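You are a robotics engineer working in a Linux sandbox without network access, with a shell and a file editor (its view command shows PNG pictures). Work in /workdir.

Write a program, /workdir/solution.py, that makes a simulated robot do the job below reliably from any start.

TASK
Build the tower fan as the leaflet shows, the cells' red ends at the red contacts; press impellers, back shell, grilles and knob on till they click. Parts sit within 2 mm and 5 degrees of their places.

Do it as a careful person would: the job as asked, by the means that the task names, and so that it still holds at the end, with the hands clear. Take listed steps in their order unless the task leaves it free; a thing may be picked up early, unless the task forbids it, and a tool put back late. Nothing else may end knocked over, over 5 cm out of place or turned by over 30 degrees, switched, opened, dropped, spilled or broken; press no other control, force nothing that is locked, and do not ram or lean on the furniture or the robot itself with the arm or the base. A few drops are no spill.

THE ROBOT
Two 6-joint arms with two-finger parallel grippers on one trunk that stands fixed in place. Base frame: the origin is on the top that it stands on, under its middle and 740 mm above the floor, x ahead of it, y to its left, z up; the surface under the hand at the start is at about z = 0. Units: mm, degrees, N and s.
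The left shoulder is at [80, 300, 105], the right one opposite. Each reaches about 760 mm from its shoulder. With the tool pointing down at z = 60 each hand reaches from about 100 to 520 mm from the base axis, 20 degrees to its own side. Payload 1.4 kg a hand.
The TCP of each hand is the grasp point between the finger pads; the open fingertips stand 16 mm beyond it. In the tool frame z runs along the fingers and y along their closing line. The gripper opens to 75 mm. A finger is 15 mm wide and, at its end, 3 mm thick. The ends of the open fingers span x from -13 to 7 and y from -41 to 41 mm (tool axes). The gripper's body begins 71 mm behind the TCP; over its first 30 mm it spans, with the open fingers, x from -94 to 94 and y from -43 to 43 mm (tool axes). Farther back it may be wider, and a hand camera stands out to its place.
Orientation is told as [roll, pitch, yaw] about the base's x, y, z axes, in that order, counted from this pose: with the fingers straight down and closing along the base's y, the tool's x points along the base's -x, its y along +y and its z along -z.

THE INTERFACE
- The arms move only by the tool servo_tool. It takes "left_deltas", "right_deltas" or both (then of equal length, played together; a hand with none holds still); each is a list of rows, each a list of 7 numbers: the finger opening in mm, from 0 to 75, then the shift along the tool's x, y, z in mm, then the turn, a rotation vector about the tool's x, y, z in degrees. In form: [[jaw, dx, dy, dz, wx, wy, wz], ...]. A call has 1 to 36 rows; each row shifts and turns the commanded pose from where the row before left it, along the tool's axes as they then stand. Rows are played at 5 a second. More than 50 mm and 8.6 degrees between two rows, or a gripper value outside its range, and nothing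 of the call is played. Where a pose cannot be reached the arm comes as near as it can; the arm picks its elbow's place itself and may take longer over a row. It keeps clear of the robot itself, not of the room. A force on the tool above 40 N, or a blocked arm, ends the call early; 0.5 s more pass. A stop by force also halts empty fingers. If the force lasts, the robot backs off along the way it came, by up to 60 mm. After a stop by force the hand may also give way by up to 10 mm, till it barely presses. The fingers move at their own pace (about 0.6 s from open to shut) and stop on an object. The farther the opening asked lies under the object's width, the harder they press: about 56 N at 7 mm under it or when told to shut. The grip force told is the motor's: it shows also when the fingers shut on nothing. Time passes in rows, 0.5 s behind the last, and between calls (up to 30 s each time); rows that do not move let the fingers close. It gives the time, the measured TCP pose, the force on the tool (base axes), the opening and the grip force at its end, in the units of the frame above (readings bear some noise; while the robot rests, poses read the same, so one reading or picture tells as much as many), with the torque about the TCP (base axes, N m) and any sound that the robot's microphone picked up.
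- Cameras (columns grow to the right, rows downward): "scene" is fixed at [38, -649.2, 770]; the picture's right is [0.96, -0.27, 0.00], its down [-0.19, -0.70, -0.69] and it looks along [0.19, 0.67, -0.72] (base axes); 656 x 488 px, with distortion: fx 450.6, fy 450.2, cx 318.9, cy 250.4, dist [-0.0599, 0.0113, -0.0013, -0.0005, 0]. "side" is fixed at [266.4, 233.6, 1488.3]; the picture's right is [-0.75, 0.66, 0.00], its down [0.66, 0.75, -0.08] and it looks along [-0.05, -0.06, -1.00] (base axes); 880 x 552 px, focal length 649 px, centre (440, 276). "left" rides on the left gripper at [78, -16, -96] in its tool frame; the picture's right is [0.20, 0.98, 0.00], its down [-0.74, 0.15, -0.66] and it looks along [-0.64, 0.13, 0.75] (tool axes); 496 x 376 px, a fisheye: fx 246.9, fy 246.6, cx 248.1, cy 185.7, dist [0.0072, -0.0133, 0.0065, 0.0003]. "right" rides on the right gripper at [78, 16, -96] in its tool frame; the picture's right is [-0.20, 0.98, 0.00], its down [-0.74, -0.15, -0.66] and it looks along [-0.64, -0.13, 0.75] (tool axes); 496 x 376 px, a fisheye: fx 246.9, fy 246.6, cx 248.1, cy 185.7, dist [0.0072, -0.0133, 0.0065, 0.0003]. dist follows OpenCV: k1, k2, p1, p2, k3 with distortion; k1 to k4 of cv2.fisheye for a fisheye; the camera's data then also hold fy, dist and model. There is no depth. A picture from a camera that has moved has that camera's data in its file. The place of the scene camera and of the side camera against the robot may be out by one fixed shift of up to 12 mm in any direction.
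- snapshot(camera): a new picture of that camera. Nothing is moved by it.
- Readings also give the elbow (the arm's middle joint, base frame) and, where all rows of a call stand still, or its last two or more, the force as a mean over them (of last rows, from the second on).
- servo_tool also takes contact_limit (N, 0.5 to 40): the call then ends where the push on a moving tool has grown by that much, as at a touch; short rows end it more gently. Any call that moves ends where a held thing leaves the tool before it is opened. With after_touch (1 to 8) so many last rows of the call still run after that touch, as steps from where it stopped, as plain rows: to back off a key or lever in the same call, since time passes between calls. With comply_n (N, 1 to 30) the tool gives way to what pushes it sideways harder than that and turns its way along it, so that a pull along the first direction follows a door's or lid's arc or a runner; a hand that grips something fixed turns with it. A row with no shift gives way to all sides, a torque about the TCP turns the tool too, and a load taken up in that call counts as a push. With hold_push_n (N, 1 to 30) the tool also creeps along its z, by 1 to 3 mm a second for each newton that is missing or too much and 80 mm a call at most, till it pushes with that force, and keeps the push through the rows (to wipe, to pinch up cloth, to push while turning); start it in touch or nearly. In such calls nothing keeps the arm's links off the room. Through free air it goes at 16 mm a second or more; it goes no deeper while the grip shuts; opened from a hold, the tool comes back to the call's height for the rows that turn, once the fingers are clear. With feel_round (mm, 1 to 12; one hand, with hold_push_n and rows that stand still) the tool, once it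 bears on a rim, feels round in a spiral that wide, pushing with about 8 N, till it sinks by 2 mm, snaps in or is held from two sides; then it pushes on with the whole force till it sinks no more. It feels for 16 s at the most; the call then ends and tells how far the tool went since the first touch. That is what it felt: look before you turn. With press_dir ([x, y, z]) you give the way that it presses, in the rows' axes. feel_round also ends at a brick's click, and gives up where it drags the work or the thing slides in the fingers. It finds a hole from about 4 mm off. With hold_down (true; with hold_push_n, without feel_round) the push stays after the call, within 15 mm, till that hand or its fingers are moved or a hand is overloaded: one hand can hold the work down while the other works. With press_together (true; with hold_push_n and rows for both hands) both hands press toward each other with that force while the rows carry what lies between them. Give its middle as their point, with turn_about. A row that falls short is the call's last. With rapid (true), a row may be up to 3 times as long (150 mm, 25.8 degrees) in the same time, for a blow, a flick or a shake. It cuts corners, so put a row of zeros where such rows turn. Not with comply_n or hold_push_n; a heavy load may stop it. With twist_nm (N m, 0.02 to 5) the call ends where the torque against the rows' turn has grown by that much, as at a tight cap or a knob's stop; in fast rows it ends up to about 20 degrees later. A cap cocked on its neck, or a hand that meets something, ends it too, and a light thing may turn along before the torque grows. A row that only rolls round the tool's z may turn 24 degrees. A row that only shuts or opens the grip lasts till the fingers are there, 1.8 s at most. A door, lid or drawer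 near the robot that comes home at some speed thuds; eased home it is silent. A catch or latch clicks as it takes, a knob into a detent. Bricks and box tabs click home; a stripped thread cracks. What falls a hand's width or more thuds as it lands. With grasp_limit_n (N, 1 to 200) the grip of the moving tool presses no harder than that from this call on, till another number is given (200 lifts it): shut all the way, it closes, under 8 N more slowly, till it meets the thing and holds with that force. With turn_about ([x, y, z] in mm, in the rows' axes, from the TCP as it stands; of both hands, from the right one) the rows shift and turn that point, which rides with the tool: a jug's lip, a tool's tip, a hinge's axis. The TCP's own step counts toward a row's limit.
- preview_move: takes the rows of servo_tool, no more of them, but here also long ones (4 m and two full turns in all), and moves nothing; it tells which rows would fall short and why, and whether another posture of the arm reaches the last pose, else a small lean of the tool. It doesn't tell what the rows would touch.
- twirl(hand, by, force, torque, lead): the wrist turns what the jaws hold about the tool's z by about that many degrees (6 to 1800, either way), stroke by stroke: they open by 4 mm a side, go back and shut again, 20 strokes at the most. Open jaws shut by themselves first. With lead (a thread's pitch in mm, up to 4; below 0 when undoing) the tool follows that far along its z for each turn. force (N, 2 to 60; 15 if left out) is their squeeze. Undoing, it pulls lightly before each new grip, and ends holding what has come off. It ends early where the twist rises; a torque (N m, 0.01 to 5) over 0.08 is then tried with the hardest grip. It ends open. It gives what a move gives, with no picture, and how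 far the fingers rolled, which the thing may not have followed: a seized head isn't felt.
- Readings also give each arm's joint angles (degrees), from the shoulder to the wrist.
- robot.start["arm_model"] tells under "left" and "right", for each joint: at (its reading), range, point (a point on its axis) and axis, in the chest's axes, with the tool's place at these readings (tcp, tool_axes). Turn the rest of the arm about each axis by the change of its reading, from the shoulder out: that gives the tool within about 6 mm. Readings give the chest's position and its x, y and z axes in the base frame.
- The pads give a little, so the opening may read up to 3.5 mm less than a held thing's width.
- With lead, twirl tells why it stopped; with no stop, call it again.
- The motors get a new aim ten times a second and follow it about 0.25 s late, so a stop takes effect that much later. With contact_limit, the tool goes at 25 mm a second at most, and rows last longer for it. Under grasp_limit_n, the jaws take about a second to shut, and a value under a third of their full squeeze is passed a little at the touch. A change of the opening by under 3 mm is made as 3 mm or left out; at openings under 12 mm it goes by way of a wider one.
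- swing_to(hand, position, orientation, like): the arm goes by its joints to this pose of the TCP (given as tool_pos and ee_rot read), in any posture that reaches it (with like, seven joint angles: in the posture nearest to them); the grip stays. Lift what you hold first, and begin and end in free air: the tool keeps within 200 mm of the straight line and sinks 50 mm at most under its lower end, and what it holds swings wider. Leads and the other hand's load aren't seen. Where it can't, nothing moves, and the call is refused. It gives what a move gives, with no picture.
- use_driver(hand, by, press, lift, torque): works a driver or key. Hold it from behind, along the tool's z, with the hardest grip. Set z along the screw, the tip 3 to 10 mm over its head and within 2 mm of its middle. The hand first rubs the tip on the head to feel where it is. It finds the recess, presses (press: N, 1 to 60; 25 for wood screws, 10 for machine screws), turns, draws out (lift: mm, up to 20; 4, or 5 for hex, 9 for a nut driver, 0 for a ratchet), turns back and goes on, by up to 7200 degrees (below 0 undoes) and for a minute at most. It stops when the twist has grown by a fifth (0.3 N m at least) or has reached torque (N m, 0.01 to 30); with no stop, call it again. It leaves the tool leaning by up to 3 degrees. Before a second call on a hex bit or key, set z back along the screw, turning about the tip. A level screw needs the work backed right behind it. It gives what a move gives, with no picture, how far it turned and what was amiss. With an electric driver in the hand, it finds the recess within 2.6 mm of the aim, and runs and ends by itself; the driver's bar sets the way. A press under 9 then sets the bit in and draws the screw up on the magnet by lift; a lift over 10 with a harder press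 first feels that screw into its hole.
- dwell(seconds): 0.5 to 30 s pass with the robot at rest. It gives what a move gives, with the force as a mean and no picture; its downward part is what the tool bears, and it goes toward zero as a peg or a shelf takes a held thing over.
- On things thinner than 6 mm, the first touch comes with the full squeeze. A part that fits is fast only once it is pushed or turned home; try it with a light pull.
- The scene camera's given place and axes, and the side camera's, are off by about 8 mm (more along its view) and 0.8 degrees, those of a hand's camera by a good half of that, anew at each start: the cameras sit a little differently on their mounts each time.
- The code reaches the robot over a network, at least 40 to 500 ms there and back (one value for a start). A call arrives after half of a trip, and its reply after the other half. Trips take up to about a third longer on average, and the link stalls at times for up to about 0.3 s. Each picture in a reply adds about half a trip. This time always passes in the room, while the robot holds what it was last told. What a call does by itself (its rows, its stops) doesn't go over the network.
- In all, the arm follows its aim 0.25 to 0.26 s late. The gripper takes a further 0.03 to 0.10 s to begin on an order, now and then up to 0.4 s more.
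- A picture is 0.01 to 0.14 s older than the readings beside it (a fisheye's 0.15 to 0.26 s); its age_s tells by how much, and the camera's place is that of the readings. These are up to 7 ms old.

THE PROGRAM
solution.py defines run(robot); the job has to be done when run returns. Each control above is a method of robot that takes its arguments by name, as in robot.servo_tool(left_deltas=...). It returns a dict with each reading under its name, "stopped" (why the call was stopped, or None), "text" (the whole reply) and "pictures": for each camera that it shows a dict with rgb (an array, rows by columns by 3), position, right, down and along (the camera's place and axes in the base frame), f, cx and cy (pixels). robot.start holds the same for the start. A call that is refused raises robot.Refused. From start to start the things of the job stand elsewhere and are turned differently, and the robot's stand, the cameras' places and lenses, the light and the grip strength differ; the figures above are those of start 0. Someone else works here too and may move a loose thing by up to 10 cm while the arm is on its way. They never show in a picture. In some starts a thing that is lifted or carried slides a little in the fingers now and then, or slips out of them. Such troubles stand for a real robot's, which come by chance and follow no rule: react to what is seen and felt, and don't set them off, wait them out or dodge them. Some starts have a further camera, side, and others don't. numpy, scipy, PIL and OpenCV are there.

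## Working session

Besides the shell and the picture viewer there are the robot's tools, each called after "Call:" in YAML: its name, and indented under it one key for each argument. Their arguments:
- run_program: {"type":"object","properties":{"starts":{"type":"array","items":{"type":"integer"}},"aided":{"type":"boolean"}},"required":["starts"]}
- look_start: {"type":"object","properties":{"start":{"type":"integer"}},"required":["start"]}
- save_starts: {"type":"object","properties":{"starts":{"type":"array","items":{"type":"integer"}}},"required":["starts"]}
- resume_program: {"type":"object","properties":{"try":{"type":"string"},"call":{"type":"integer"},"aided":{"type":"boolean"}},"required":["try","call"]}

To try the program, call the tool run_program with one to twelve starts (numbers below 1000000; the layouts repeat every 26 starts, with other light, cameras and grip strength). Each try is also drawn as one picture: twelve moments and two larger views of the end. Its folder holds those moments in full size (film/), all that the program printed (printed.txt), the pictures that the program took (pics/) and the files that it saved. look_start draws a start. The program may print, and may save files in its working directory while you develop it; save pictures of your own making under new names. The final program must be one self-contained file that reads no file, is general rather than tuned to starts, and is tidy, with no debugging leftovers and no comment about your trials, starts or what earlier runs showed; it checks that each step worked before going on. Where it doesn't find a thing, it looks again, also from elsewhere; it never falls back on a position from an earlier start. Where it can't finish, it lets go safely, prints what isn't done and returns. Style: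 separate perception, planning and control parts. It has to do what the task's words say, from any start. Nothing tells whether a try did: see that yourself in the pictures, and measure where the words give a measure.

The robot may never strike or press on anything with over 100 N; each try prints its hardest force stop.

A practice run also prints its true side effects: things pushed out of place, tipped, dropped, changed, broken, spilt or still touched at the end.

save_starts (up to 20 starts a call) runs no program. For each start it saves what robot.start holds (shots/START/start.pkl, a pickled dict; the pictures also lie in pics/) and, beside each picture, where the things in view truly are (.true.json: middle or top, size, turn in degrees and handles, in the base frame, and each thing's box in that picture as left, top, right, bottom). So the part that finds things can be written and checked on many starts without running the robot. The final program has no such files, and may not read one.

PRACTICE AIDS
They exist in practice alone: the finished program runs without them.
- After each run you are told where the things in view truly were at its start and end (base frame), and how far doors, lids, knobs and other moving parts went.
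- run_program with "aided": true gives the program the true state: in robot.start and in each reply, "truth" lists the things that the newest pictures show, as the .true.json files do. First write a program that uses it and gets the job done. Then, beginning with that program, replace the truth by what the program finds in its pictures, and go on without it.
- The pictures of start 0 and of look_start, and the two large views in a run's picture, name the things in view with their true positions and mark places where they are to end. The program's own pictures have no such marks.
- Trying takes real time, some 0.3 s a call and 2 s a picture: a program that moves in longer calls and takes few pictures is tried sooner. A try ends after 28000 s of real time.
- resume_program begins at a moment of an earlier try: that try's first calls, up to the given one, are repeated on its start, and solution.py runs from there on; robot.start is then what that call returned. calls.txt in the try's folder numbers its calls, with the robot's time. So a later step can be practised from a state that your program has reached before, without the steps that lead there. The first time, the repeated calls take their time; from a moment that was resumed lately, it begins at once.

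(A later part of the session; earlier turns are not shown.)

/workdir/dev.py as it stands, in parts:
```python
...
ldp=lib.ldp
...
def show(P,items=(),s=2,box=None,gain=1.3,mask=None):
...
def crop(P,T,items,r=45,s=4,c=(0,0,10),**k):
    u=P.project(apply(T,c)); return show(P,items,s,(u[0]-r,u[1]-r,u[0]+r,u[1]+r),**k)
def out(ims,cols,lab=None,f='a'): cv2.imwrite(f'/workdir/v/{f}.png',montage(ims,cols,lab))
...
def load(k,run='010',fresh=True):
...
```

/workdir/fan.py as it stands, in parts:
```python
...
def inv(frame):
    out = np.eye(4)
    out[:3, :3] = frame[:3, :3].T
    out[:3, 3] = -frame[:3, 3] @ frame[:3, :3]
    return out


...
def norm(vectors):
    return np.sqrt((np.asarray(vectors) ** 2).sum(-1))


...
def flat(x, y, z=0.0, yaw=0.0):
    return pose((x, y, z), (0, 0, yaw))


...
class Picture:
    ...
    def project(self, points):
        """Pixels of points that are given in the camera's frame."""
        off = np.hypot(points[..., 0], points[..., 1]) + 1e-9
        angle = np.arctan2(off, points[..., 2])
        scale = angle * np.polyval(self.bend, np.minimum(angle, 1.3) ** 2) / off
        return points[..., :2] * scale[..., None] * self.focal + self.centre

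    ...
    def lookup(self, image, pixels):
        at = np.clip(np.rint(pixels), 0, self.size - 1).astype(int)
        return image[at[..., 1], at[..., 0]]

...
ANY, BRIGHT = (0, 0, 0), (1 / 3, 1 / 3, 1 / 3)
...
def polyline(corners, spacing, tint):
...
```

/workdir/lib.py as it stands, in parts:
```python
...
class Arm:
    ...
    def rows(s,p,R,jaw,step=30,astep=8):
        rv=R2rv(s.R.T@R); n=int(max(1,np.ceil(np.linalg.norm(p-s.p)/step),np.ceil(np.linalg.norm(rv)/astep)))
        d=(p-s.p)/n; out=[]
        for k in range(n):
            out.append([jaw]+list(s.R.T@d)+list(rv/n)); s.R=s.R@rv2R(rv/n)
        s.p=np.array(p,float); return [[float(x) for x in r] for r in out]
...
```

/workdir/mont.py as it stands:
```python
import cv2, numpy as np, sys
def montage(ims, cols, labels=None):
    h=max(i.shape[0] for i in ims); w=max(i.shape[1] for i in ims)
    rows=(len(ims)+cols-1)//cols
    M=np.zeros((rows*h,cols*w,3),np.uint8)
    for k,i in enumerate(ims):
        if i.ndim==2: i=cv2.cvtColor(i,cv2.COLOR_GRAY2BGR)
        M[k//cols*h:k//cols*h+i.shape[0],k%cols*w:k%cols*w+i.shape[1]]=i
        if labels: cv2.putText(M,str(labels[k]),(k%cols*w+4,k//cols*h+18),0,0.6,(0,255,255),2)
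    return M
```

```bash
cd /workdir; cat runs/012_start9/notes.txt | grep -v "^  trim\|checkpoint" | cut -c1-170; ls runs/012_start9 | head -50
```

```text
missing [] 98.4
motor -0.5 left [230.52 579.98] 60 0 47.84 call 43 119.9
  held 48.7 0.94 [  1.13   0.31 -37.67  -0.3    0.09 -59.88]
  look 0.88 [-0.06 -0.03  0.25  0.08 -0.04 -0.  ] asm 0.96 0.54 [ 0.06  0.48 -0.23 -0.18  0.16 -0.11] err [  0.3   -1.2   22.58   0.22  -0.37 -59.88]
  look 0.89 [-0.03 -0.06  0.12  0.   -0.05 -0.  ] asm 0.98 0.53 [-0.56  0.74 -0.05 -0.18  0.12 -0.02] err [  0.5   -0.61  22.58   0.35  -0.3  -59.87]
  look 0.91 [-0.   -0.09  0.11 -0.03 -0.02 -0.  ] asm 0.99 0.52 [-0.7   0.59  0.02 -0.18  0.22 -0.02] err [  0.2    0.22  22.81   0.5   -0.13 -59.89]
  down 13.5 [ 0.26  0.41 14.78  0.82 -0.23] [-0.9, 0.4, 1.9] {}
  down 8.5 [ 0.33  0.68 10.49  0.7  -0.18] [0.5, 0.3, 2.9] {}
  down 5.5 [ 0.31  0.61  7.19  0.83 -0.23] [-0.5, 0.6, 2.6] {}
  down -2.0 [-0.05  0.49  0.87  0.69 -0.18] [0.3, -1.2, 5.1] {}
  press 6 [ 0.1   0.65  0.89  0.69 -0.19] [-0.6, 0.7, 5.5] {}
  relax [ 0.19  0.71  0.99  0.93 -0.24] slid [ 0.02  0.33 -0.14  0.23  0.06 -0.  ] 0.62
  truth (array([-1.2 , -0.09,  4.  ]), [9.0, 48.0], 0, 159.0)
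motor 61.5 left [222.46 385.26] 30 0 47.36 call 75 171.0
  held 48.8 0.89 [  1.71   0.44 -35.44  -0.08  -0.05 -29.9 ]
  look 0.86 [-0.05 -0.04  0.17 -0.04 -0.09  0.  ] asm 0.94 0.4 [-0.54  0.55  0.12 -0.01  0.2  -0.12] err [  1.16  -1.29  22.84   0.02  -0.58 -29.95]
  look 0.85 [-0.04 -0.1   0.07 -0.08  0.    0.  ] asm 0.96 0.39 [-0.96  0.04  0.81  0.03  0.22 -0.08] err [  0.19   0.35  23.01   0.29  -0.13 -29.94]
  down 13.5 [ 0.96  0.52 15.46  0.58 -0.38] [1.1, 0.6, 2.4] {}
  down 8.5 [ 1.14  0.65 10.96  0.61 -0.41] [0.4, -0.1, 2.2] {}
  down 5.5 [ 0.77  0.48  8.08  0.62 -0.41] [0.3, 1.0, 2.7] {}
  down -2.0 [ 1.12  0.64  0.65  0.68 -0.4 ] [0.4, 0.2, 1.8] {}
  press 6 [ 1.38  0.6   0.26  0.67 -0.41] [1.0, 0.0, 6.5] {}
  relax [ 1.34  0.75  0.83  0.74 -0.43] slid [0.   0.02 0.01 0.03 0.   0.  ] 0.57
  truth (array([61.8 ,  0.04,  4.  ]), [9.0, 48.0], 0, 14.0)
motor 123.5 left [442.29 516.4 ] 105 0 45.06 call 102 214.1
  held 41.0 0.94 [   3.06    0.32  -44.55    0.23   -0.57 -104.35]
impeller -0.5 left [387.65 604.68] 105 0 46.72 call 111 233.0
  held 0.0 0.15 [   2.34    0.    -31.34   -0.14    1.21 -104.37]
impeller 61.5 left [200.62  78.15] 195 0 45.73 call 119 242.5
  held 33.4 0.93 [  0.85   0.29 -23.52   0.63   0.14 164.98]
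  look 0.91 [ 0.17  0.02 -0.   -0.06 -0.16 -0.3 ] asm 0.97 0.42 [-0.5   0.53  0.26 -0.17  0.29 -0.09] err [  1.    -0.22  15.94  -0.63  -0.88 164.55]
  look 0.89 [ 0.08  0.04 -0.   -0.04 -0.13 -0.35] asm 0.98 0.42 [-0.97  0.63  0.94 -0.15  0.27 -0.17] err [  0.34  -0.19  14.75  -0.1   -0.32 163.86]
  down 6.0 [ 0.64  0.13  7.06 -0.35 -0.57] [0.3, -0.5, 2.9] {}
  down 3.0 [ 0.24 -0.47  4.49 -0.3  -0.49] [1.9, -1.9, 3.8] {}
  down 1.0 [ 0.7  -0.44  4.31 -0.32 -0.58] [1.2, -2.0, 5.3] {}
  down -2.0 [ 0.32 -0.55  4.04 -0.23 -0.55] [3.2, -3.9, 8.0] {}
  press 6 [ 0.66 -0.53  4.19 -0.29 -0.54] [1.5, -1.4, 7.3] {}
  press 12 [ 0.43 -0.73  3.65 -0.21 -0.45] [1.4, -0.4, 12.1] {}
  press 18 [ 0.47  0.06  2.24 -0.08 -0.73] [-0.9, 0.6, 18.2] {'heard': 'snap'}
  press 24 [ 0.34  0.23  1.73  0.03 -0.69] [0.1, -0.8, 24.7] {}
  press 30 [-1.19 -1.12 -1.95  0.73  0.01] [-0.2, -1.4, 30.2] {}
  relax [ 0.61  0.46  3.44 -0.38 -1.11] slid [-0.05 -0.06  0.02 -0.04  0.08  0.38] 0.88
  truth (array([61.8 ,  1.04, 24.  ]), [42.0, 57.0], 0, 92.0)
impeller 123.5 no plan
duct -0.5 right [ 342.8  -136.55] 30 45 41.9 call 148 289.2
  held 47.8 0.88 [ -0.38  -0.33 -27.65  -0.2    0.82 -30.04]
  look 0.56 [ 0.46  0.2  -0.19  0.01 -0.37  0.  ] asm 0.93 0.46 [-1.38  0.08  0.26 -0.15 -0.12 -0.11] err [ 1.87  0.58 21.38  0.3  -0.23 15.22]
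  look 0.55 [ 0.23  0.08 -0.28 -0.05 -0.12  0.  ] asm 0.92 0.45 [-0.59 -0.56  0.49 -0.25 -0.13 -0.02] err [-0.73  0.81 19.8   0.25  0.17 15.17]
  look 0.58 [ 0.09  0.05 -0.15  0.02 -0.09  0.  ] asm 0.93 0.45 [-0.96 -0.6   0.68 -0.32 -0.09 -0.02] err [ 0.35 -0.09 19.88  0.12 -0.07 15.17]
  down 14.0 [ 0.75  0.01 12.91  0.09 -0.31] [3.8, 6.1, 2.6] {}
  down 9.0 [ 1.17 -0.53  7.71 -0.14 -0.38] [5.6, 7.6, 1.4] {}
  down 5.67 [ 0.93  0.03  4.79 -0.08 -0.34] [4.0, 7.9, 2.1] {}
  down -2.0 [ 0.86 -0.05  0.04 -0.01 -0.26] [5.3, 8.8, 4.4] {}
  press 6 [ 1.3   0.08 -0.75 -0.07 -0.34] [1.5, 5.0, 7.3] {}
  relax [ 1.44  0.34 -0.14  0.04 -0.38] slid [ 0.1  -0.01 -0.14  0.03 -0.13 -0.  ] 0.64
  truth (array([-0.2 , -0.08, 25.  ]), [37.0, 63.0], 0, 79.0)
duct 61.5 right [ 311.55 -316.72] 0 180 45.2 call 180 339.0
  held 47.0 0.9 [  1.58  -0.26 -28.1    0.18   0.26  -0.16]
  look 0.69 [ 0.11 -0.06 -0.18 -0.17 -0.11  0.  ] asm 0.84 0.69 [-0.74  0.32  0.03  0.38  0.22 -0.1 ] err [  0.67   0.08  21.62  -0.24   0.06 179.97]
  look 0.67 [-0.17  0.03  0.07 -0.12  0.12  0.  ] asm 0.84 0.69 [-0.22  1.05  0.3   0.45  0.29 -0.18] err [ -0.55  -0.4   21.42   0.     0.24 179.93]
  look 0.63 [-0.13  0.01  0.04 -0.01  0.2  -0.  ] asm 0.85 0.68 [ 0.04  0.54  0.33  0.61  0.17 -0.14] err [ -0.41   0.58  21.5   -0.28   0.19 179.95]
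  down 14.0 [-0.12  0.07 11.98 -0.57  0.29] [4.9, 7.1, 2.1] {}
  down 9.0 [-0.83  0.43  8.97 -0.39  0.17] [3.9, 7.4, 1.6] {}
  down 5.67 [ 0.25  0.18  4.08 -0.75  0.34] [4.9, 6.6, 1.0] {}
  down -2.0 [-0.11  0.4   1.26 -0.6   0.3 ] [3.5, 6.6, 2.9] {}
  press 6 [ 0.02  0.12  0.06 -0.67  0.35] [-0.9, 0.0, 5.1] {}
  relax [-0.22  0.06  0.32  0.1  -0.02] slid [ 0.53 -0.23 -0.28 -0.26 -0.53  0.  ] 0.82
  truth (array([61.8 ,  1.04, 25.  ]), [37.0, 63.0], 0, 71.0)
duct 123.5 right [ 527.02 -277.59] 315 180 46.33 call 220 395.9
  held 49.0 0.86 [  3.04  -0.17 -18.42   0.73  -1.15  45.  ]
  look 0.66 [-0.14  0.32  0.29  0.11  0.24 -0.  ] asm 0.82 0.59 [-0.05  0.3   0.11  0.27 -0.08 -0.02] err [   0.11    0.99   24.75    0.04   -0.07 -135.17]
  look 0.68 [-0.11  0.24  0.15  0.14  0.09  0.  ] asm 0.81 0.58 [-0.98 -0.25  1.1   0.34 -0.01  0.11] err [   1.34    0.21   22.84    0.41   -0.31 -135.29]
  look 0.68 [-0.14  0.23  0.31  0.18  0.08 -0.  ] asm 0.85 0.6 [-0.54  1.59  1.01  0.46  0.09 -0.01] err [  -0.68   -0.7    23.81   -0.06   -0.58 -135.25]
  down 14.0 [-1.69  1.21 17.93 -0.35  0.03] [0.3, -0.3, 3.3] {}
  down 9.0 [-1.55  1.12 12.53 -0.47  0.22] [1.4, 2.8, 2.2] {}
  down 5.67 [-1.06  0.68  8.47 -0.38  0.12] [-0.6, 0.6, 1.8] {}
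  down -2.0 [-1.06  0.64  1.38 -0.43  0.17] [-0.2, 1.2, 2.7] {}
  press 6 [-1.3  -0.97 -5.57 -0.43 -0.95] [-0.2, 1.2, 2.4] {}
  relax [-1.14 -0.93 -5.03 -0.41 -0.95] slid [-0.1   0.01  0.1  -0.    0.    0.  ] 0.83
  truth (array([123.8 ,   0.16,  -3.  ]), [9.0, 35.0], 0, 46.0)
cell -73.5 left [355.72 431.83] 180 180 39.22 call 267 469.4
  held 23.8 0.63 [   4.94    0.45  -24.46    0.6    -0.51 -179.47]
cell -73.5 left [400.44 427.47] 180 180 47.0 call 276 484.2
   the cell is not where it was
board -131.5 no plan
back shell 0 left [415.44 147.77] 0 0 46.26 call 280 487.8
  held 59.5 0.77 [  0.8    0.24 -35.36  -0.16   0.14  -0.29]
  look 0.65 [ 0.06  0.04 -0.02 -0.12 -0.05  0.06] asm 0.0 0.0 [0. 0. 0. 0. 0. 0.] err [ 0.44 -0.17 51.65 -0.18  0.05 -0.12]
  look 0.67 [ 0.01  0.02 -0.   -0.01  0.01  0.02] asm 0.0 0.0 [0. 0. 0. 0. 0. 0.] err [ 0.01 -0.01 51.74 -0.2   0.21 -0.12]
  down 46.0 [ 0.5   0.14 46.36 -0.11  0.1 ] [2.0, -1.7, 1.6] {}
  down 41.0 [-0.25 -0.39 41.19 -0.18  0.19] [0.8, -0.2, 1.2] {}
  down 16.33 [ 0.15  0.49 17.82 -0.02  0.02] [-0.3, 0.0, 1.6] {}
  down -2.0 [-0.17  0.18  1.87  0.04 -0.11] [1.3, 0.0, 4.6] {}
  press 6 [-0.09  0.43  1.73  0.05 -0.16] [2.0, -2.5, 8.3] {}
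  press 12 [-0.1   0.17  1.37 -0.01 -0.14] [2.3, -2.9, 13.9] {}
  press 18 [ 0.03  0.33 -0.02  0.03 -0.11] [0.6, -1.8, 17.1] {'heard': 'snap'}
  press 24 [-0.41 -0.24 -0.78 -0.13 -0.02] [0.9, -1.7, 26.2] {}
  press 30 [-1.61 -1.74 -3.7  -0.59  0.42] [2.9, -2.4, 29.4] {}
  relax [ 0.21  0.2   0.71  0.22 -0.21] slid [-0.06  0.06  0.08  0.13  0.02 -0.  ] 0.83
  truth (array([-0.2 , -0.08, 22.  ]), [26.0, 69.0], 0, -90.0)
grille -0.5 left [127.51  59.12] 285 0 47.86 call 310 534.5
  held 55.8 0.89 [  2.7    0.39 -20.67   0.06   0.48  75.02]
  look 0.94 [-0.14  0.06  0.19  0.03  0.27 -0.  ] asm 0.94 0.53 [-0.04 -0.1  -0.25  0.05  0.24  0.17] err [ 0.01 -0.65 10.08 -0.35 -0.24 74.65]
  look 0.93 [-0.01  0.08  0.09  0.1  -0.01  0.  ] asm 0.93 0.53 [0.87 0.5  0.52 0.11 0.12 0.15] err [-0.84 -0.1   9.38  0.09 -0.11 74.67]
  look 0.95 [-0.06 -0.01  0.07 -0.05  0.13  0.  ] asm 0.95 0.53 [0.67 0.66 0.43 0.16 0.09 0.18] err [ 0.36 -0.31  9.33 -0.34 -0.17 74.68]
  down 2.0 [-0.44 -0.1   3.02 -0.12 -0.21] [0.9, -0.8, 2.6] {}
  down 1.67 [-0.2  -0.28  2.82 -0.17 -0.16] [-2.5, 2.6, 0.2] {}
  down -1.0 [-0.45 -0.18  2.54 -0.12 -0.2 ] [1.6, -2.5, 5.5] {}
  down -2.0 [-0.58 -0.    2.43 -0.1  -0.22] [2.0, -3.5, 7.5] {}
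  press 6 [-0.39 -0.07  2.41 -0.12 -0.15] [0.1, -0.8, 6.6] {}
  press 12 [-0.52 -0.1   1.95 -0.09 -0.05] [-1.0, 0.4, 12.1] {}
  press 18 [-0.59  0.04  1.54 -0.08  0.03] [-0.8, 0.7, 17.0] {}
  press 24 [-0.7  -0.37  0.37 -0.21  0.16] [0.2, -0.2, 24.3] {'heard': 'snap'}
  press 30 [-2.26 -1.93 -3.65 -0.35  1.14] [1.2, -1.0, 29.2] {}
  relax [-0.68 -0.35  1.58 -0.09 -0.09] slid [ 0.04  0.04 -0.03  0.04 -0.09  0.  ] 0.85
  truth (array([-0.2 , -0.08, 45.  ]), [64.0, 76.0], 0, -14.0)
grille 61.5 left [  98.37 -113.55] 270 0 47.2 call 349 585.3
  held 57.0 0.92 [  1.21   0.37 -24.48   0.51   0.78  90.06]
  look 0.93 [-0.08  0.07  0.21  0.06  0.24 -0.  ] asm 0.93 0.47 [-0.75  0.06  2.18 -0.01  0.45  0.22] err [ 0.32 -1.12  5.17 -0.48  0.34 90.05]
  look 0.95 [-0.03  0.08  0.08  0.16  0.07 -0.  ] asm 0.92 0.46 [-0.62  0.36  2.11 -0.08  0.61  0.41] err [-0.13 -0.79  8.85  0.06  0.32 89.71]
  look 0.93 [-0.01  0.06  0.06  0.13  0.06 -0.  ] asm 0.94 0.46 [-0.21 -0.15  2.03 -0.19  0.51  0.44] err [-0.87 -0.03  9.41  0.44  0.43 89.69]
  down 2.0 [0.73 0.78 5.38 0.25 0.01] [2.6, -2.4, 2.8] {}
  down 1.67 [-0.02  0.25  2.89  0.27  0.17] [2.3, -3.8, 3.2] {}
  down -1.0 [-0.03  0.04  1.84  0.28  0.18] [2.9, -3.8, 6.5] {}
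  down -2.0 [0.05 0.11 1.8  0.28 0.22] [1.1, -2.0, 4.9] {}
  press 6 [ 0.41 -0.04  1.86  0.26  0.18] [1.0, -0.6, 5.2] {}
  press 12 [ 0.88 -0.81  1.16 -0.02  0.32] [-0.3, 0.3, 10.4] {}
  press 18 [ 0.76 -0.51  0.75  0.2   0.28] [0.5, -0.6, 16.8] {}
  press 24 [ 0.88 -0.96 -0.7   0.19  0.42] [1.2, -1.1, 24.2] {'heard': 'snap'}
  press 30 [-0.51 -1.75 -2.82  0.24  0.86] [1.0, -1.9, 30.3] {}
  relax [ 0.63 -0.57  0.84 -0.09 -0.19] slid [-0.05 -0.07  0.01 -0.34 -0.02 -0.  ] 0.87
  truth (array([62.8 ,  0.04, 45.  ]), [64.0, 76.0], 0, 84.0)
grille 123.5 right [181.85 -40.98] 150 180 45.7 call 393 643.5
  held 57.4 0.95 [   1.19   -0.2   -21.7    -0.35    0.39 -149.98]
  look 0.86 [ 0.06 -0.   -0.03 -0.15 -0.13  0.  ] asm 0.83 0.61 [-0.09  0.77  1.71  0.02  0.15  0.11] err [ 0.2  -0.38 10.3  -0.06 -0.17 29.9 ]
  down 2.0 [-0.76  0.03  5.33  0.17  0.03] [1.4, 3.2, 2.9] {}
  down 1.67 [-0.22 -0.24  3.54  0.04 -0.09] [-0.3, 0.8, 2.1] {}
  down -1.0 [-0.25 -0.4   2.47  0.06 -0.07] [2.1, 4.1, 3.0] {}
  down -2.0 [-0.42 -0.46  1.9   0.05 -0.07] [0.8, 0.7, 4.6] {}
  press 6 [-0.48 -0.25  1.8   0.06 -0.05] [-0.2, -0.3, 4.8] {}
  press 12 [-0.47 -0.79  0.69 -0.09 -0.02] [1.4, 3.5, 13.5] {}
  press 18 [-0.56 -0.86 -0.53 -0.21 -0.01] [-0.7, 0.3, 17.2] {}
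  press 24 [-0.86 -0.84 -2.46 -0.32  0.03] [0.3, 0.3, 24.1] {'heard': 'snap'}
  press 30 [ 0.61 -1.79 -7.27 -0.97 -0.43] [-0.7, -1.8, 28.1] {}
  relax [-0.77 -0.78  0.05 -0.38 -0.33] slid [ 0.08 -0.05 -0.01 -0.28 -0.4   0.  ] 0.89
  truth (array([61.8 ,  0.04, 45.  ]), [64.0, 76.0], 0, 84.0)
knob -131.5 no plan
calls.txt
ck_102_214.10.pkl
ck_111_233.00.pkl
ck_119_242.50.pkl
ck_147_288.10.pkl
ck_148_289.20.pkl
ck_180_339.00.pkl
ck_220_395.90.pkl
ck_267_469.40.pkl
ck_276_484.20.pkl
ck_279_486.90.pkl
ck_280_487.80.pkl
ck_310_534.50.pkl
ck_349_585.30.pkl
ck_393_643.50.pkl
ck_419_689.30.pkl
ck_43_119.90.pkl
ck_75_171.00.pkl
film
film.png
log.pkl
notes.txt
pics
printed.txt
solution.py
```

```bash
cd /workdir
cat > t.py <<'E'
from dev import *
for k in (0,5,9):
    D=ldp(f'runs/012_start{k}/log.pkl'); C=D['calls']
    for i,c in enumerate(C):
        if c['name']=='servo_tool' and 'h' in c and i>42:
            h=c['h']; rows=c['args'].get(h+'_deltas')
            if len(rows)==1 and rows[0][0]==0 and C[i-1]['name']=='servo_tool' and C[i-2]['name']=='snapshot':
                p=C[i-1]; rig=D['rigs'][h]
                hv=C[i-3]
                print(k,c['n'],c['tag'],h,'rows',len(p['args'][h+'_deltas']),'hover z %.1f'%hv['tool'][2,3],'z %.1f'%p['tool'][2,3],'after %.1f'%c['tool'][2,3],'dq',p['q']-hv['q'],'lag',p['aim']-p['q'],'bias',p['bias'], 'w',c['reply'][h+'_grip_width'])
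E
python3 t.py
```

```text
0 48 motor left rows 7 hover z 92.6 z 35.5 after 35.6 dq [  0.58   3.54  10.56 -13.97  -0.24   0.29] lag [-0.62  0.74  0.84 -1.05 -0.83 -0.81] bias [ 0.02 -0.06  0.2  -0.1  -0.02  0.  ] w 48.6
0 76 motor left rows 6 hover z 88.2 z 36.7 after 36.5 dq [ -0.27   2.49   9.36 -12.21  -0.71  -0.18] lag [-0.33  0.81  0.92 -1.21 -0.54 -0.66] bias [ 0.   -0.15  0.23 -0.19 -0.02  0.  ] w 48.9Traceback (most recent call last):
  File "/workdir/t.py", line 10, in <module>
    print(k,c['n'],c['tag'],h,'rows',len(p['args'][h+'_deltas']),'hover z %.1f'%hv['tool'][2,3],'z %.1f'%p['tool'][2,3],'after %.1f'%c['tool'][2,3],'dq',p['q']-hv['q'],'lag',p['aim']-p['q'],'bias',p['bias'], 'w',c['reply'][h+'_grip_width'])
                                                                                                         ~^^^^^^^^
KeyError: 'tool'
```

```bash
cd /workdir; cat > t.py <<'E'
from dev import *
for k in (0,5,9):
    D=ldp(f'runs/012_start{k}/log.pkl'); C=D['calls']
    for i,c in enumerate(C):
        if c['name']=='servo_tool' and 'h' in c and i>42:
            h=c['h']; rows=c['args'].get(h+'_deltas')
            if len(rows)==1 and rows[0][0]==0 and 'tool' in C[i-1] and C[i-2]['name']=='snapshot':
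                p=C[i-1]; rig=D['rigs'][h]
                hv=C[i-3]
                print(k,c['n'],c['tag'][:5],h[0],len(p['args'][h+'_deltas']),'hov z %.1f'%hv['tool'][2,3],'z %.1f'%p['tool'][2,3],'dq',p['q']-hv['q'],'lag',p['aim']-p['q'], 'w',c['reply'][h+'_grip_width'])
E
python3 t.py
```

```text
0 48 motor l 7 hov z 92.6 z 35.5 dq [  0.58   3.54  10.56 -13.97  -0.24   0.29] lag [-0.62  0.74  0.84 -1.05 -0.83 -0.81] w 48.6
0 76 motor l 6 hov z 88.2 z 36.7 dq [ -0.27   2.49   9.36 -12.21  -0.71  -0.18] lag [-0.33  0.81  0.92 -1.21 -0.54 -0.66] w 48.9
0 106 motor l 7 hov z 95.0 z 43.5 dq [ 1.    4.12  3.86 -3.85  0.14  0.46] lag [ 0.16 -0.08  0.93 -1.24  0.65  0.41] w 48.6
0 134 impel l 7 hov z 75.9 z 23.9 dq [  1.11   2.62   7.9  -10.29  -0.71  -0.09] lag [ 0.3   1.22  0.53 -0.87 -0.53  0.1 ] w 33.0
0 180 impel l 7 hov z 79.6 z 24.2 dq [ -0.     1.86   9.71 -11.16  -0.15  -0.7 ] lag [ 0.01  1.1   0.9  -1.05  0.13 -0.56] w 33.3
0 210 impel l 7 hov z 76.2 z 22.9 dq [  1.44   2.47   8.41 -10.87  -0.08   0.98] lag [ 0.24  1.04  1.07 -1.21  0.06  0.15] w 31.7
0 262 duct l 6 hov z 76.8 z 28.8 dq [ -0.05   0.9    9.47 -11.38  -0.1    0.27] lag [ 0.1   1.31  0.67 -0.74  0.08  0.45] w 46.0
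0 302 duct r 6 hov z 77.8 z 28.0 dq [ -0.84   2.91   7.94 -11.31   0.88  -0.68] lag [-0.29  0.78  0.76 -0.52  0.52 -0.62] w 47.8
0 327 duct r 7 hov z 81.8 z 26.7 dq [  0.58   4.34   9.76 -13.59  -0.73  -0.06] lag [ 0.29  0.45  0.89 -0.63 -0.4  -0.76] w 46.8
0 358 cell l 6 hov z 82.7 z 29.1 dq [ -0.14   3.25   9.11 -12.75   0.03   0.03] lag [ 0.23  1.25  0.15 -0.58  0.88  0.  ] w 16.4
0 399 back  l 7 hov z 87.3 z 34.1 dq [  0.2    1.61   9.81 -11.7   -0.08   0.1 ] lag [-0.14  1.3   0.56 -0.69  0.06 -0.1 ] w 59.3
0 433 grill l 7 hov z 77.3 z 32.4 dq [ 0.01  4.69  1.07 -2.34 -0.69  0.33] lag [ 0.06  0.3   1.68 -1.43 -0.63  0.48] w 0.0
0 443 grill r 6 hov z 73.9 z 19.0 dq [  0.23   3.86   9.88 -13.61  -0.1   -0.13] lag [ 0.24  0.58  0.4  -0.39  0.1   0.09] w 57.2
0 478 grill r 6 hov z 73.9 z 23.5 dq [  0.54   1.27   9.34 -10.52  -0.78  -0.28] lag [ 0.44  1.09  0.98 -0.81 -0.37 -0.61] w 56.4
5 48 motor l 7 hov z 90.9 z 38.1 dq [ -0.1    1.62   9.59 -11.23  -0.08  -0.5 ] lag [ 0.1   1.2   0.75 -0.8   0.07 -0.63] w 48.6
5 82 motor l 7 hov z 92.4 z 36.2 dq [ -0.11   3.42  10.52 -13.42  -0.11  -0.01] lag [-0.43  0.39  0.83 -0.67  0.1   0.07] w 48.8
5 119 motor l 7 hov z 92.1 z 31.2 dq [ 0.06  6.68  1.88 -2.1  -0.03 -0.51] lag [-0.   -2.05  1.48 -1.22  0.02 -0.31] w 49.0
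5 156 impel l 7 hov z 76.3 z 20.8 dq [  0.44   5.2    8.4  -13.51  -0.69  -0.29] lag [ 0.53  0.69  0.49 -0.39 -0.73 -0.32] w 33.2
5 206 impel l 7 hov z 78.0 z 23.9 dq [ -0.19   2.29   8.88 -10.72  -0.44  -0.63] lag [-0.39  0.68  1.43 -1.11 -0.77 -0.2 ] w 32.4
5 248 impel l 7 hov z 76.2 z 21.5 dq [ -0.49   3.93   9.17 -13.13  -0.26  -0.69] lag [-0.44  0.51  0.75 -0.57 -0.88 -0.22] w 32.2
5 286 duct l 6 hov z 77.7 z 27.4 dq [  0.06   1.19   9.67 -11.7   -0.1    0.32] lag [-0.12  1.13  0.23 -0.31  0.09  0.72] w 46.6
5 310 duct l 7 hov z 84.2 z 22.8 dq [ 0.2   4.72  5.57 -5.26  0.48  0.7 ] lag [ 0.28 -1.1   0.09 -0.56  0.58  0.51] w 48.0
5 352 duct r 7 hov z 82.4 z 27.0 dq [ -0.23   4.28   9.1  -13.07   0.03  -0.07] lag [ 0.19  0.88  0.56 -0.97 -0.03 -0.09] w 46.8
5 381 cell l 6 hov z 84.4 z 31.9 dq [  0.09   2.75   9.06 -11.97  -0.24   0.44] lag [ 0.47  0.42  0.99 -0.8  -0.84  0.8 ] w 16.4
5 406 cell l 7 hov z 84.2 z 23.6 dq [ -0.41   3.69   9.4  -12.81  -0.02  -0.4 ] lag [-0.62  0.57  1.17 -1.34  0.01 -0.45] w 23.8
5 415 board l 7 hov z 79.5 z 25.4 dq [  0.09   0.65  11.23 -12.09   0.37   0.83] lag [ 0.49  1.01  0.91 -0.66  0.72  0.72] w 12.8
5 441 back  l 7 hov z 87.4 z 34.0 dq [  0.91   0.04  12.23 -12.3   -0.09  -0.89] lag [ 0.48  0.98  0.62 -0.64  0.08 -0.15] w 59.6
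5 474 grill l 7 hov z 76.0 z 20.9 dq [  0.21   4.58   9.12 -13.28  -0.01   0.11] lag [ 0.42  0.7   0.49 -0.85  0.    0.22] w 56.8
5 515 grill r 7 hov z 76.2 z 22.7 dq [ -0.19   1.83   9.47 -11.28   0.11  -1.04] lag [ 0.1   1.14  0.54 -0.75 -0.11 -0.57] w 56.4
5 539 grill r 6 hov z 70.6 z 23.7 dq [  0.54   1.43   8.64 -10.86  -0.69  -0.17] lag [ 0.26  1.42  0.13 -0.56 -0.7  -0.8 ] w 57.2
9 48 motor l 6 hov z 90.0 z 38.8 dq [  0.7    2.05   8.83 -11.05   0.04   0.2 ] lag [ 0.2   1.17  0.59 -0.62 -0.02  0.61] w 48.7
9 79 motor l 7 hov z 91.6 z 36.3 dq [  0.04   3.23  10.15 -13.51  -0.54   0.53] lag [-0.04  0.62  0.79 -0.67 -0.55  0.62] w 48.8
9 107 motor l 7 hov z 93.2 z 47.3 dq [ 0.9   1.58  7.82 -8.65 -0.67  0.04] lag [ 0.12 -0.31  1.87 -1.55 -0.55  0.75] w 41.0
9 115 impel l 7 hov z 79.5 z 32.4 dq [ 1.42  6.11 -0.04 -2.76  0.57  0.5 ] lag [-0.01 -0.12  1.62 -1.39  0.53  0.62] w 0.0
9 124 impel l 7 hov z 76.8 z 23.5 dq [ -0.56   3.63   9.01 -12.73   0.27   0.28] lag [-0.24  1.39  0.74 -1.34  0.98  0.85] w 33.4
9 153 duct r 7 hov z 81.7 z 28.7 dq [ -0.87   2.83   8.37 -11.61   0.47  -1.08] lag [-0.24  1.06  0.62 -0.68  0.67 -0.42] w 47.8
9 184 duct r 6 hov z 81.5 z 29.7 dq [  0.05   3.37   8.69 -12.15  -0.87  -0.17] lag [-0.07  1.24  0.4  -0.78 -0.67  0.1 ] w 47.0
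9 225 duct r 7 hov z 85.3 z 21.7 dq [ 0.65  5.59  4.69 -4.7  -0.44 -0.02] lag [ 0.39 -1.41 -0.07 -0.5  -0.68 -0.06] w 49.0
9 272 cell l 7 hov z 84.9 z 25.5 dq [ -1.43   3.31   9.28 -12.31   0.05   0.19] lag [-0.46  1.05  1.28 -2.05 -0.03  0.57] w 23.8
9 285 back  l 7 hov z 89.6 z 35.9 dq [ -0.48   0.88  10.79 -12.27   0.59   0.08] lag [-0.42  1.35  0.8  -1.03  0.84  0.03] w 59.5
9 314 grill l 7 hov z 75.0 z 20.1 dq [  0.01   3.64   8.9  -12.56   0.59   0.21] lag [-0.1   1.43  0.37 -0.84  0.55  0.74] w 55.8
9 353 grill l 7 hov z 77.8 z 24.6 dq [-0.7   2.62  7.82 -8.8   0.68  0.1 ] lag [-0.69  2.26 -0.52 -0.22  0.7   0.01] w 57.0
9 399 grill r 7 hov z 75.0 z 22.0 dq [  0.22   3.91   8.33 -12.22   0.72   0.3 ] lag [ 0.36  0.99  0.8  -1.13  0.87  0.58] w 57.4
```

```bash
cd /workdir; cat > t.py <<'E'
from dev import *
ims=[];lab=[]
for k,ns in ((5,(379,404,408)),(9,(270,274,279)),(0,(356,360,392))):
    rigs,V,D=load(k,'012',False)
    for n in ns:
        i=min(range(len(V)),key=lambda i:abs(D['log'][i]['n']-n)); v=V[i]
        ims.append(show(v.picture,[],1.2)); lab.append(f"{k} {D['log'][i]['n']}")
        print(k,D['log'][i]['n'],[(t['name'],t['centre'],t['foot_top_z'],t['yaw'],t['tilt']) for t in v.truth if 'cell' in t['name'] or 'crad' in t['name']])
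out(ims,3,lab)
E
python3 t.py
```

```text
5 379 [('red-tipped cell', [336.0, 396.0, 17.0], [8.0, 25.0], -111.0, 0), ('red-tipped cell', [377.0, 380.0, 17.0], [8.0, 25.0], -111.0, 0)]
5 404 [('red-tipped cell', [265.0, 185.0, 30.0], [21.0, 38.0], -90.0, 0), ('red-tipped cell', [377.0, 380.0, 17.0], [8.0, 25.0], -111.0, 0)]
5 408 [('red-tipped cell', [265.0, 185.0, 30.0], [21.0, 38.0], -90.0, 0), ('red-tipped cell', [378.0, 380.0, 35.0], [26.0, 44.0], -111.0, 1)]
9 270 [('red-tipped cell', [354.0, 430.0, 17.0], [8.0, 25.0], -96.0, 0), ('red-tipped cell', [398.0, 426.0, 17.0], [8.0, 25.0], -96.0, 0)]
9 274 [('red-tipped cell', [353.0, 429.0, 35.0], [25.0, 44.0], -96.0, 1), ('red-tipped cell', [397.0, 425.0, 34.0], [25.0, 43.0], -96.0, 1)]
9 278 [('red-tipped cell', [353.0, 429.0, 17.0], [8.0, 25.0], -95.0, 0), ('red-tipped cell', [395.0, 422.0, 17.0], [8.0, 25.0], -93.0, 0)]
0 356 [('red-tipped cell', [332.0, 369.0, 17.0], [8.0, 25.0], -78.0, 0), ('red-tipped cell', [538.0, 389.0, 9.0], [0.0, 17.0], -43.0, 0)]
0 360 [('red-tipped cell', [329.0, 369.0, 38.0], [30.0, 47.0], -78.0, 0), ('red-tipped cell', [538.0, 389.0, 9.0], [0.0, 17.0], -43.0, 0)]
0 392 [('red-tipped cell', [264.0, 182.0, 36.0], [21.0, 51.0], -91.0, 12), ('red-tipped cell', [538.0, 389.0, 9.0], [0.0, 17.0], -43.0, 0)]
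```

View /workdir/v/a.png

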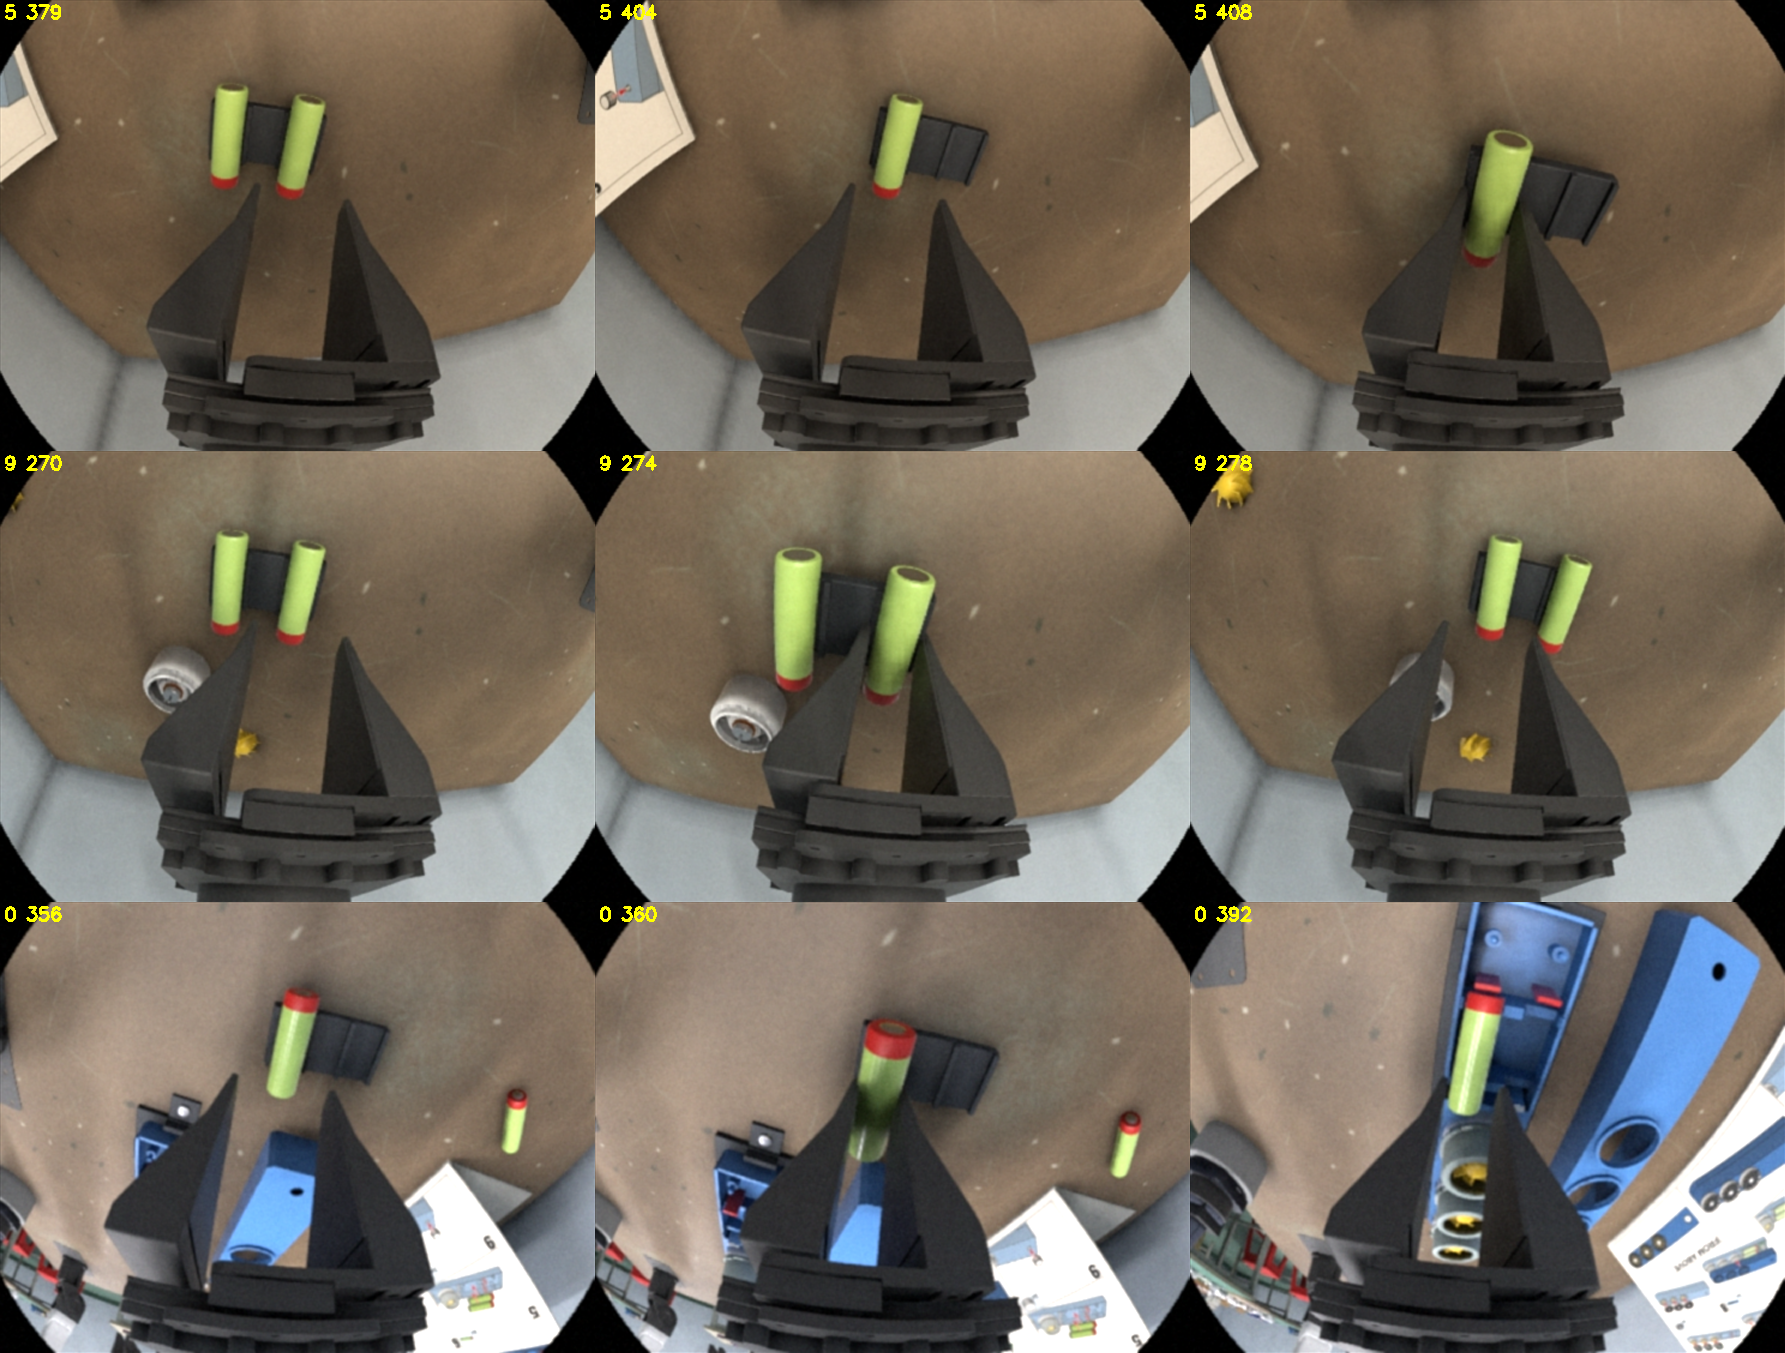

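```bash
cd /workdir; cat > t.py <<'E'
from dev import *
ims=[];lab=[]
for k,(a,b) in ((0,(362,392)),(5,(383,402))):
    rigs,V,D=load(k,'012',False)
    I=[i for i in range(len(V)) if a<=D['log'][i]['n']<=b]
    for i in I[-3:]:
        v=V[i]; l=D['log'][i]; it=[]
        if l['load']: it=[(inv(v.rig.mount)@l['load'][1],cell_outline)]
        ims.append(show(v.picture,it,3.6,(170,20,330,220),1.5)); lab.append(f"{k} {l['n']}")
out(ims,3,lab)
E
python3 t.py
```

```text
(no output)
```

View /workdir/v/a.png

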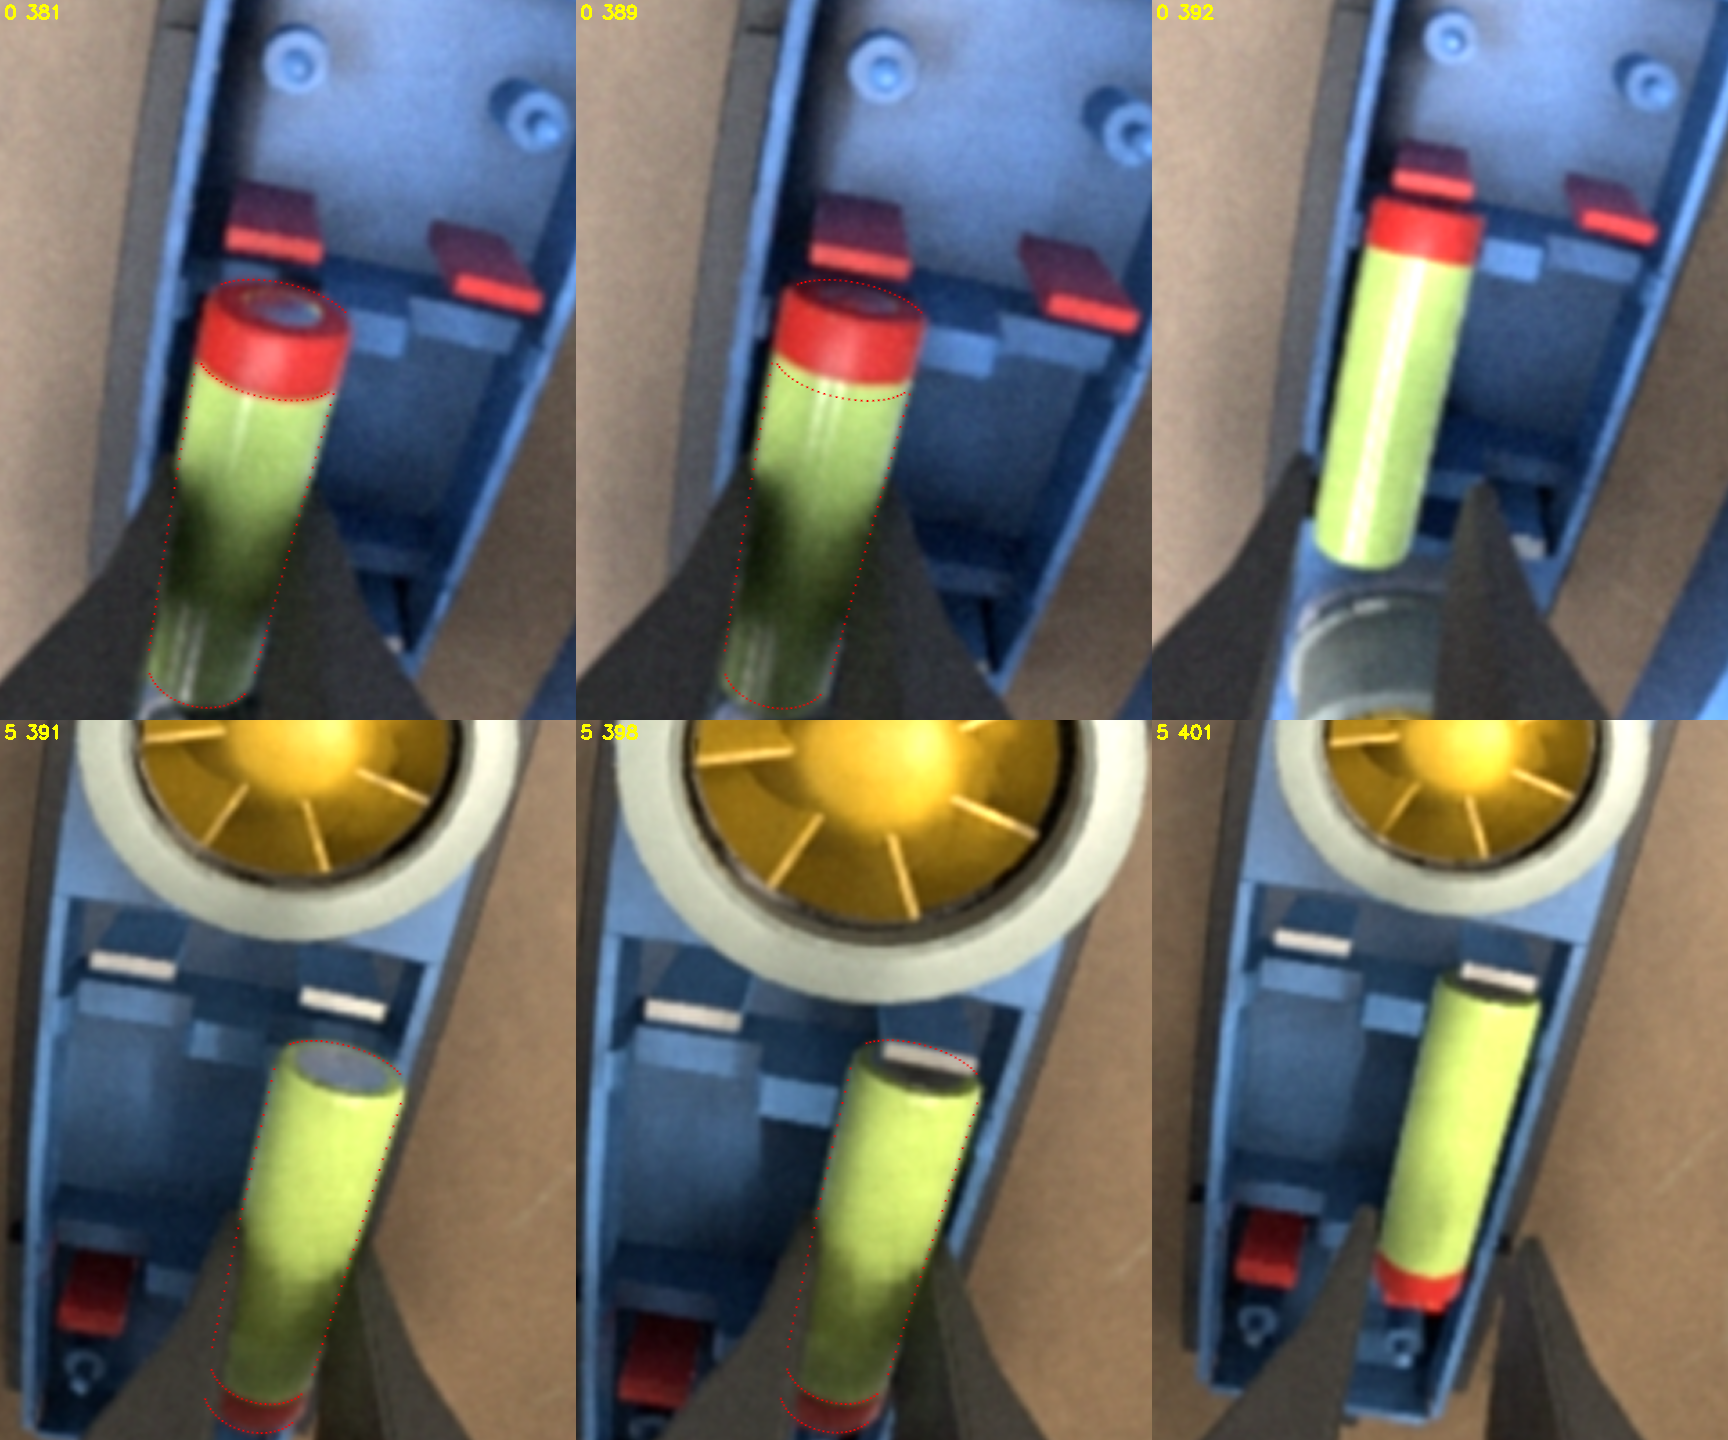

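```bash
cd /workdir; cat > t.py <<'E'
from dev import *
ims=[];lab=[]
for run,ks in (('012',(5,)),('011',(0,5,9,14)),('010',(0,4,13,17))):
  for k in ks:
    try: rigs,V,D=load(k,run,False)
    except Exception as e: print(run,k,e); continue
    c=[]
    for v in V:
        for t in v.truth or []:
            if 'board' in t['name']:
                T=flat(*t['centre'][:2],t['foot_top_z'][0],t['yaw']); S=inv(v.camera)@T
                u=v.picture.project(S[:3,3])
                if S[2,3]>0 and not v.picture.lookup(v.picture.hidden,u): c.append((norm(S[:3,3]),len(c),v,S))
    c.sort(key=lambda x:x[0])
    for d,_,v,S in c[:4:3]:
        r=9000/d
        ax=polyline([(0,0,1),(24,0,1)],1,ANY)[15:]
        ims.append(crop(v.picture,S,[(S,ax)],r,380/2/r,gain=1.5)[:378,:378]); lab.append(f'{run} {k} {d:.0f}')
out(ims[:15],5,lab[:15])
E
python3 t.py
```

```text
(no output)
```

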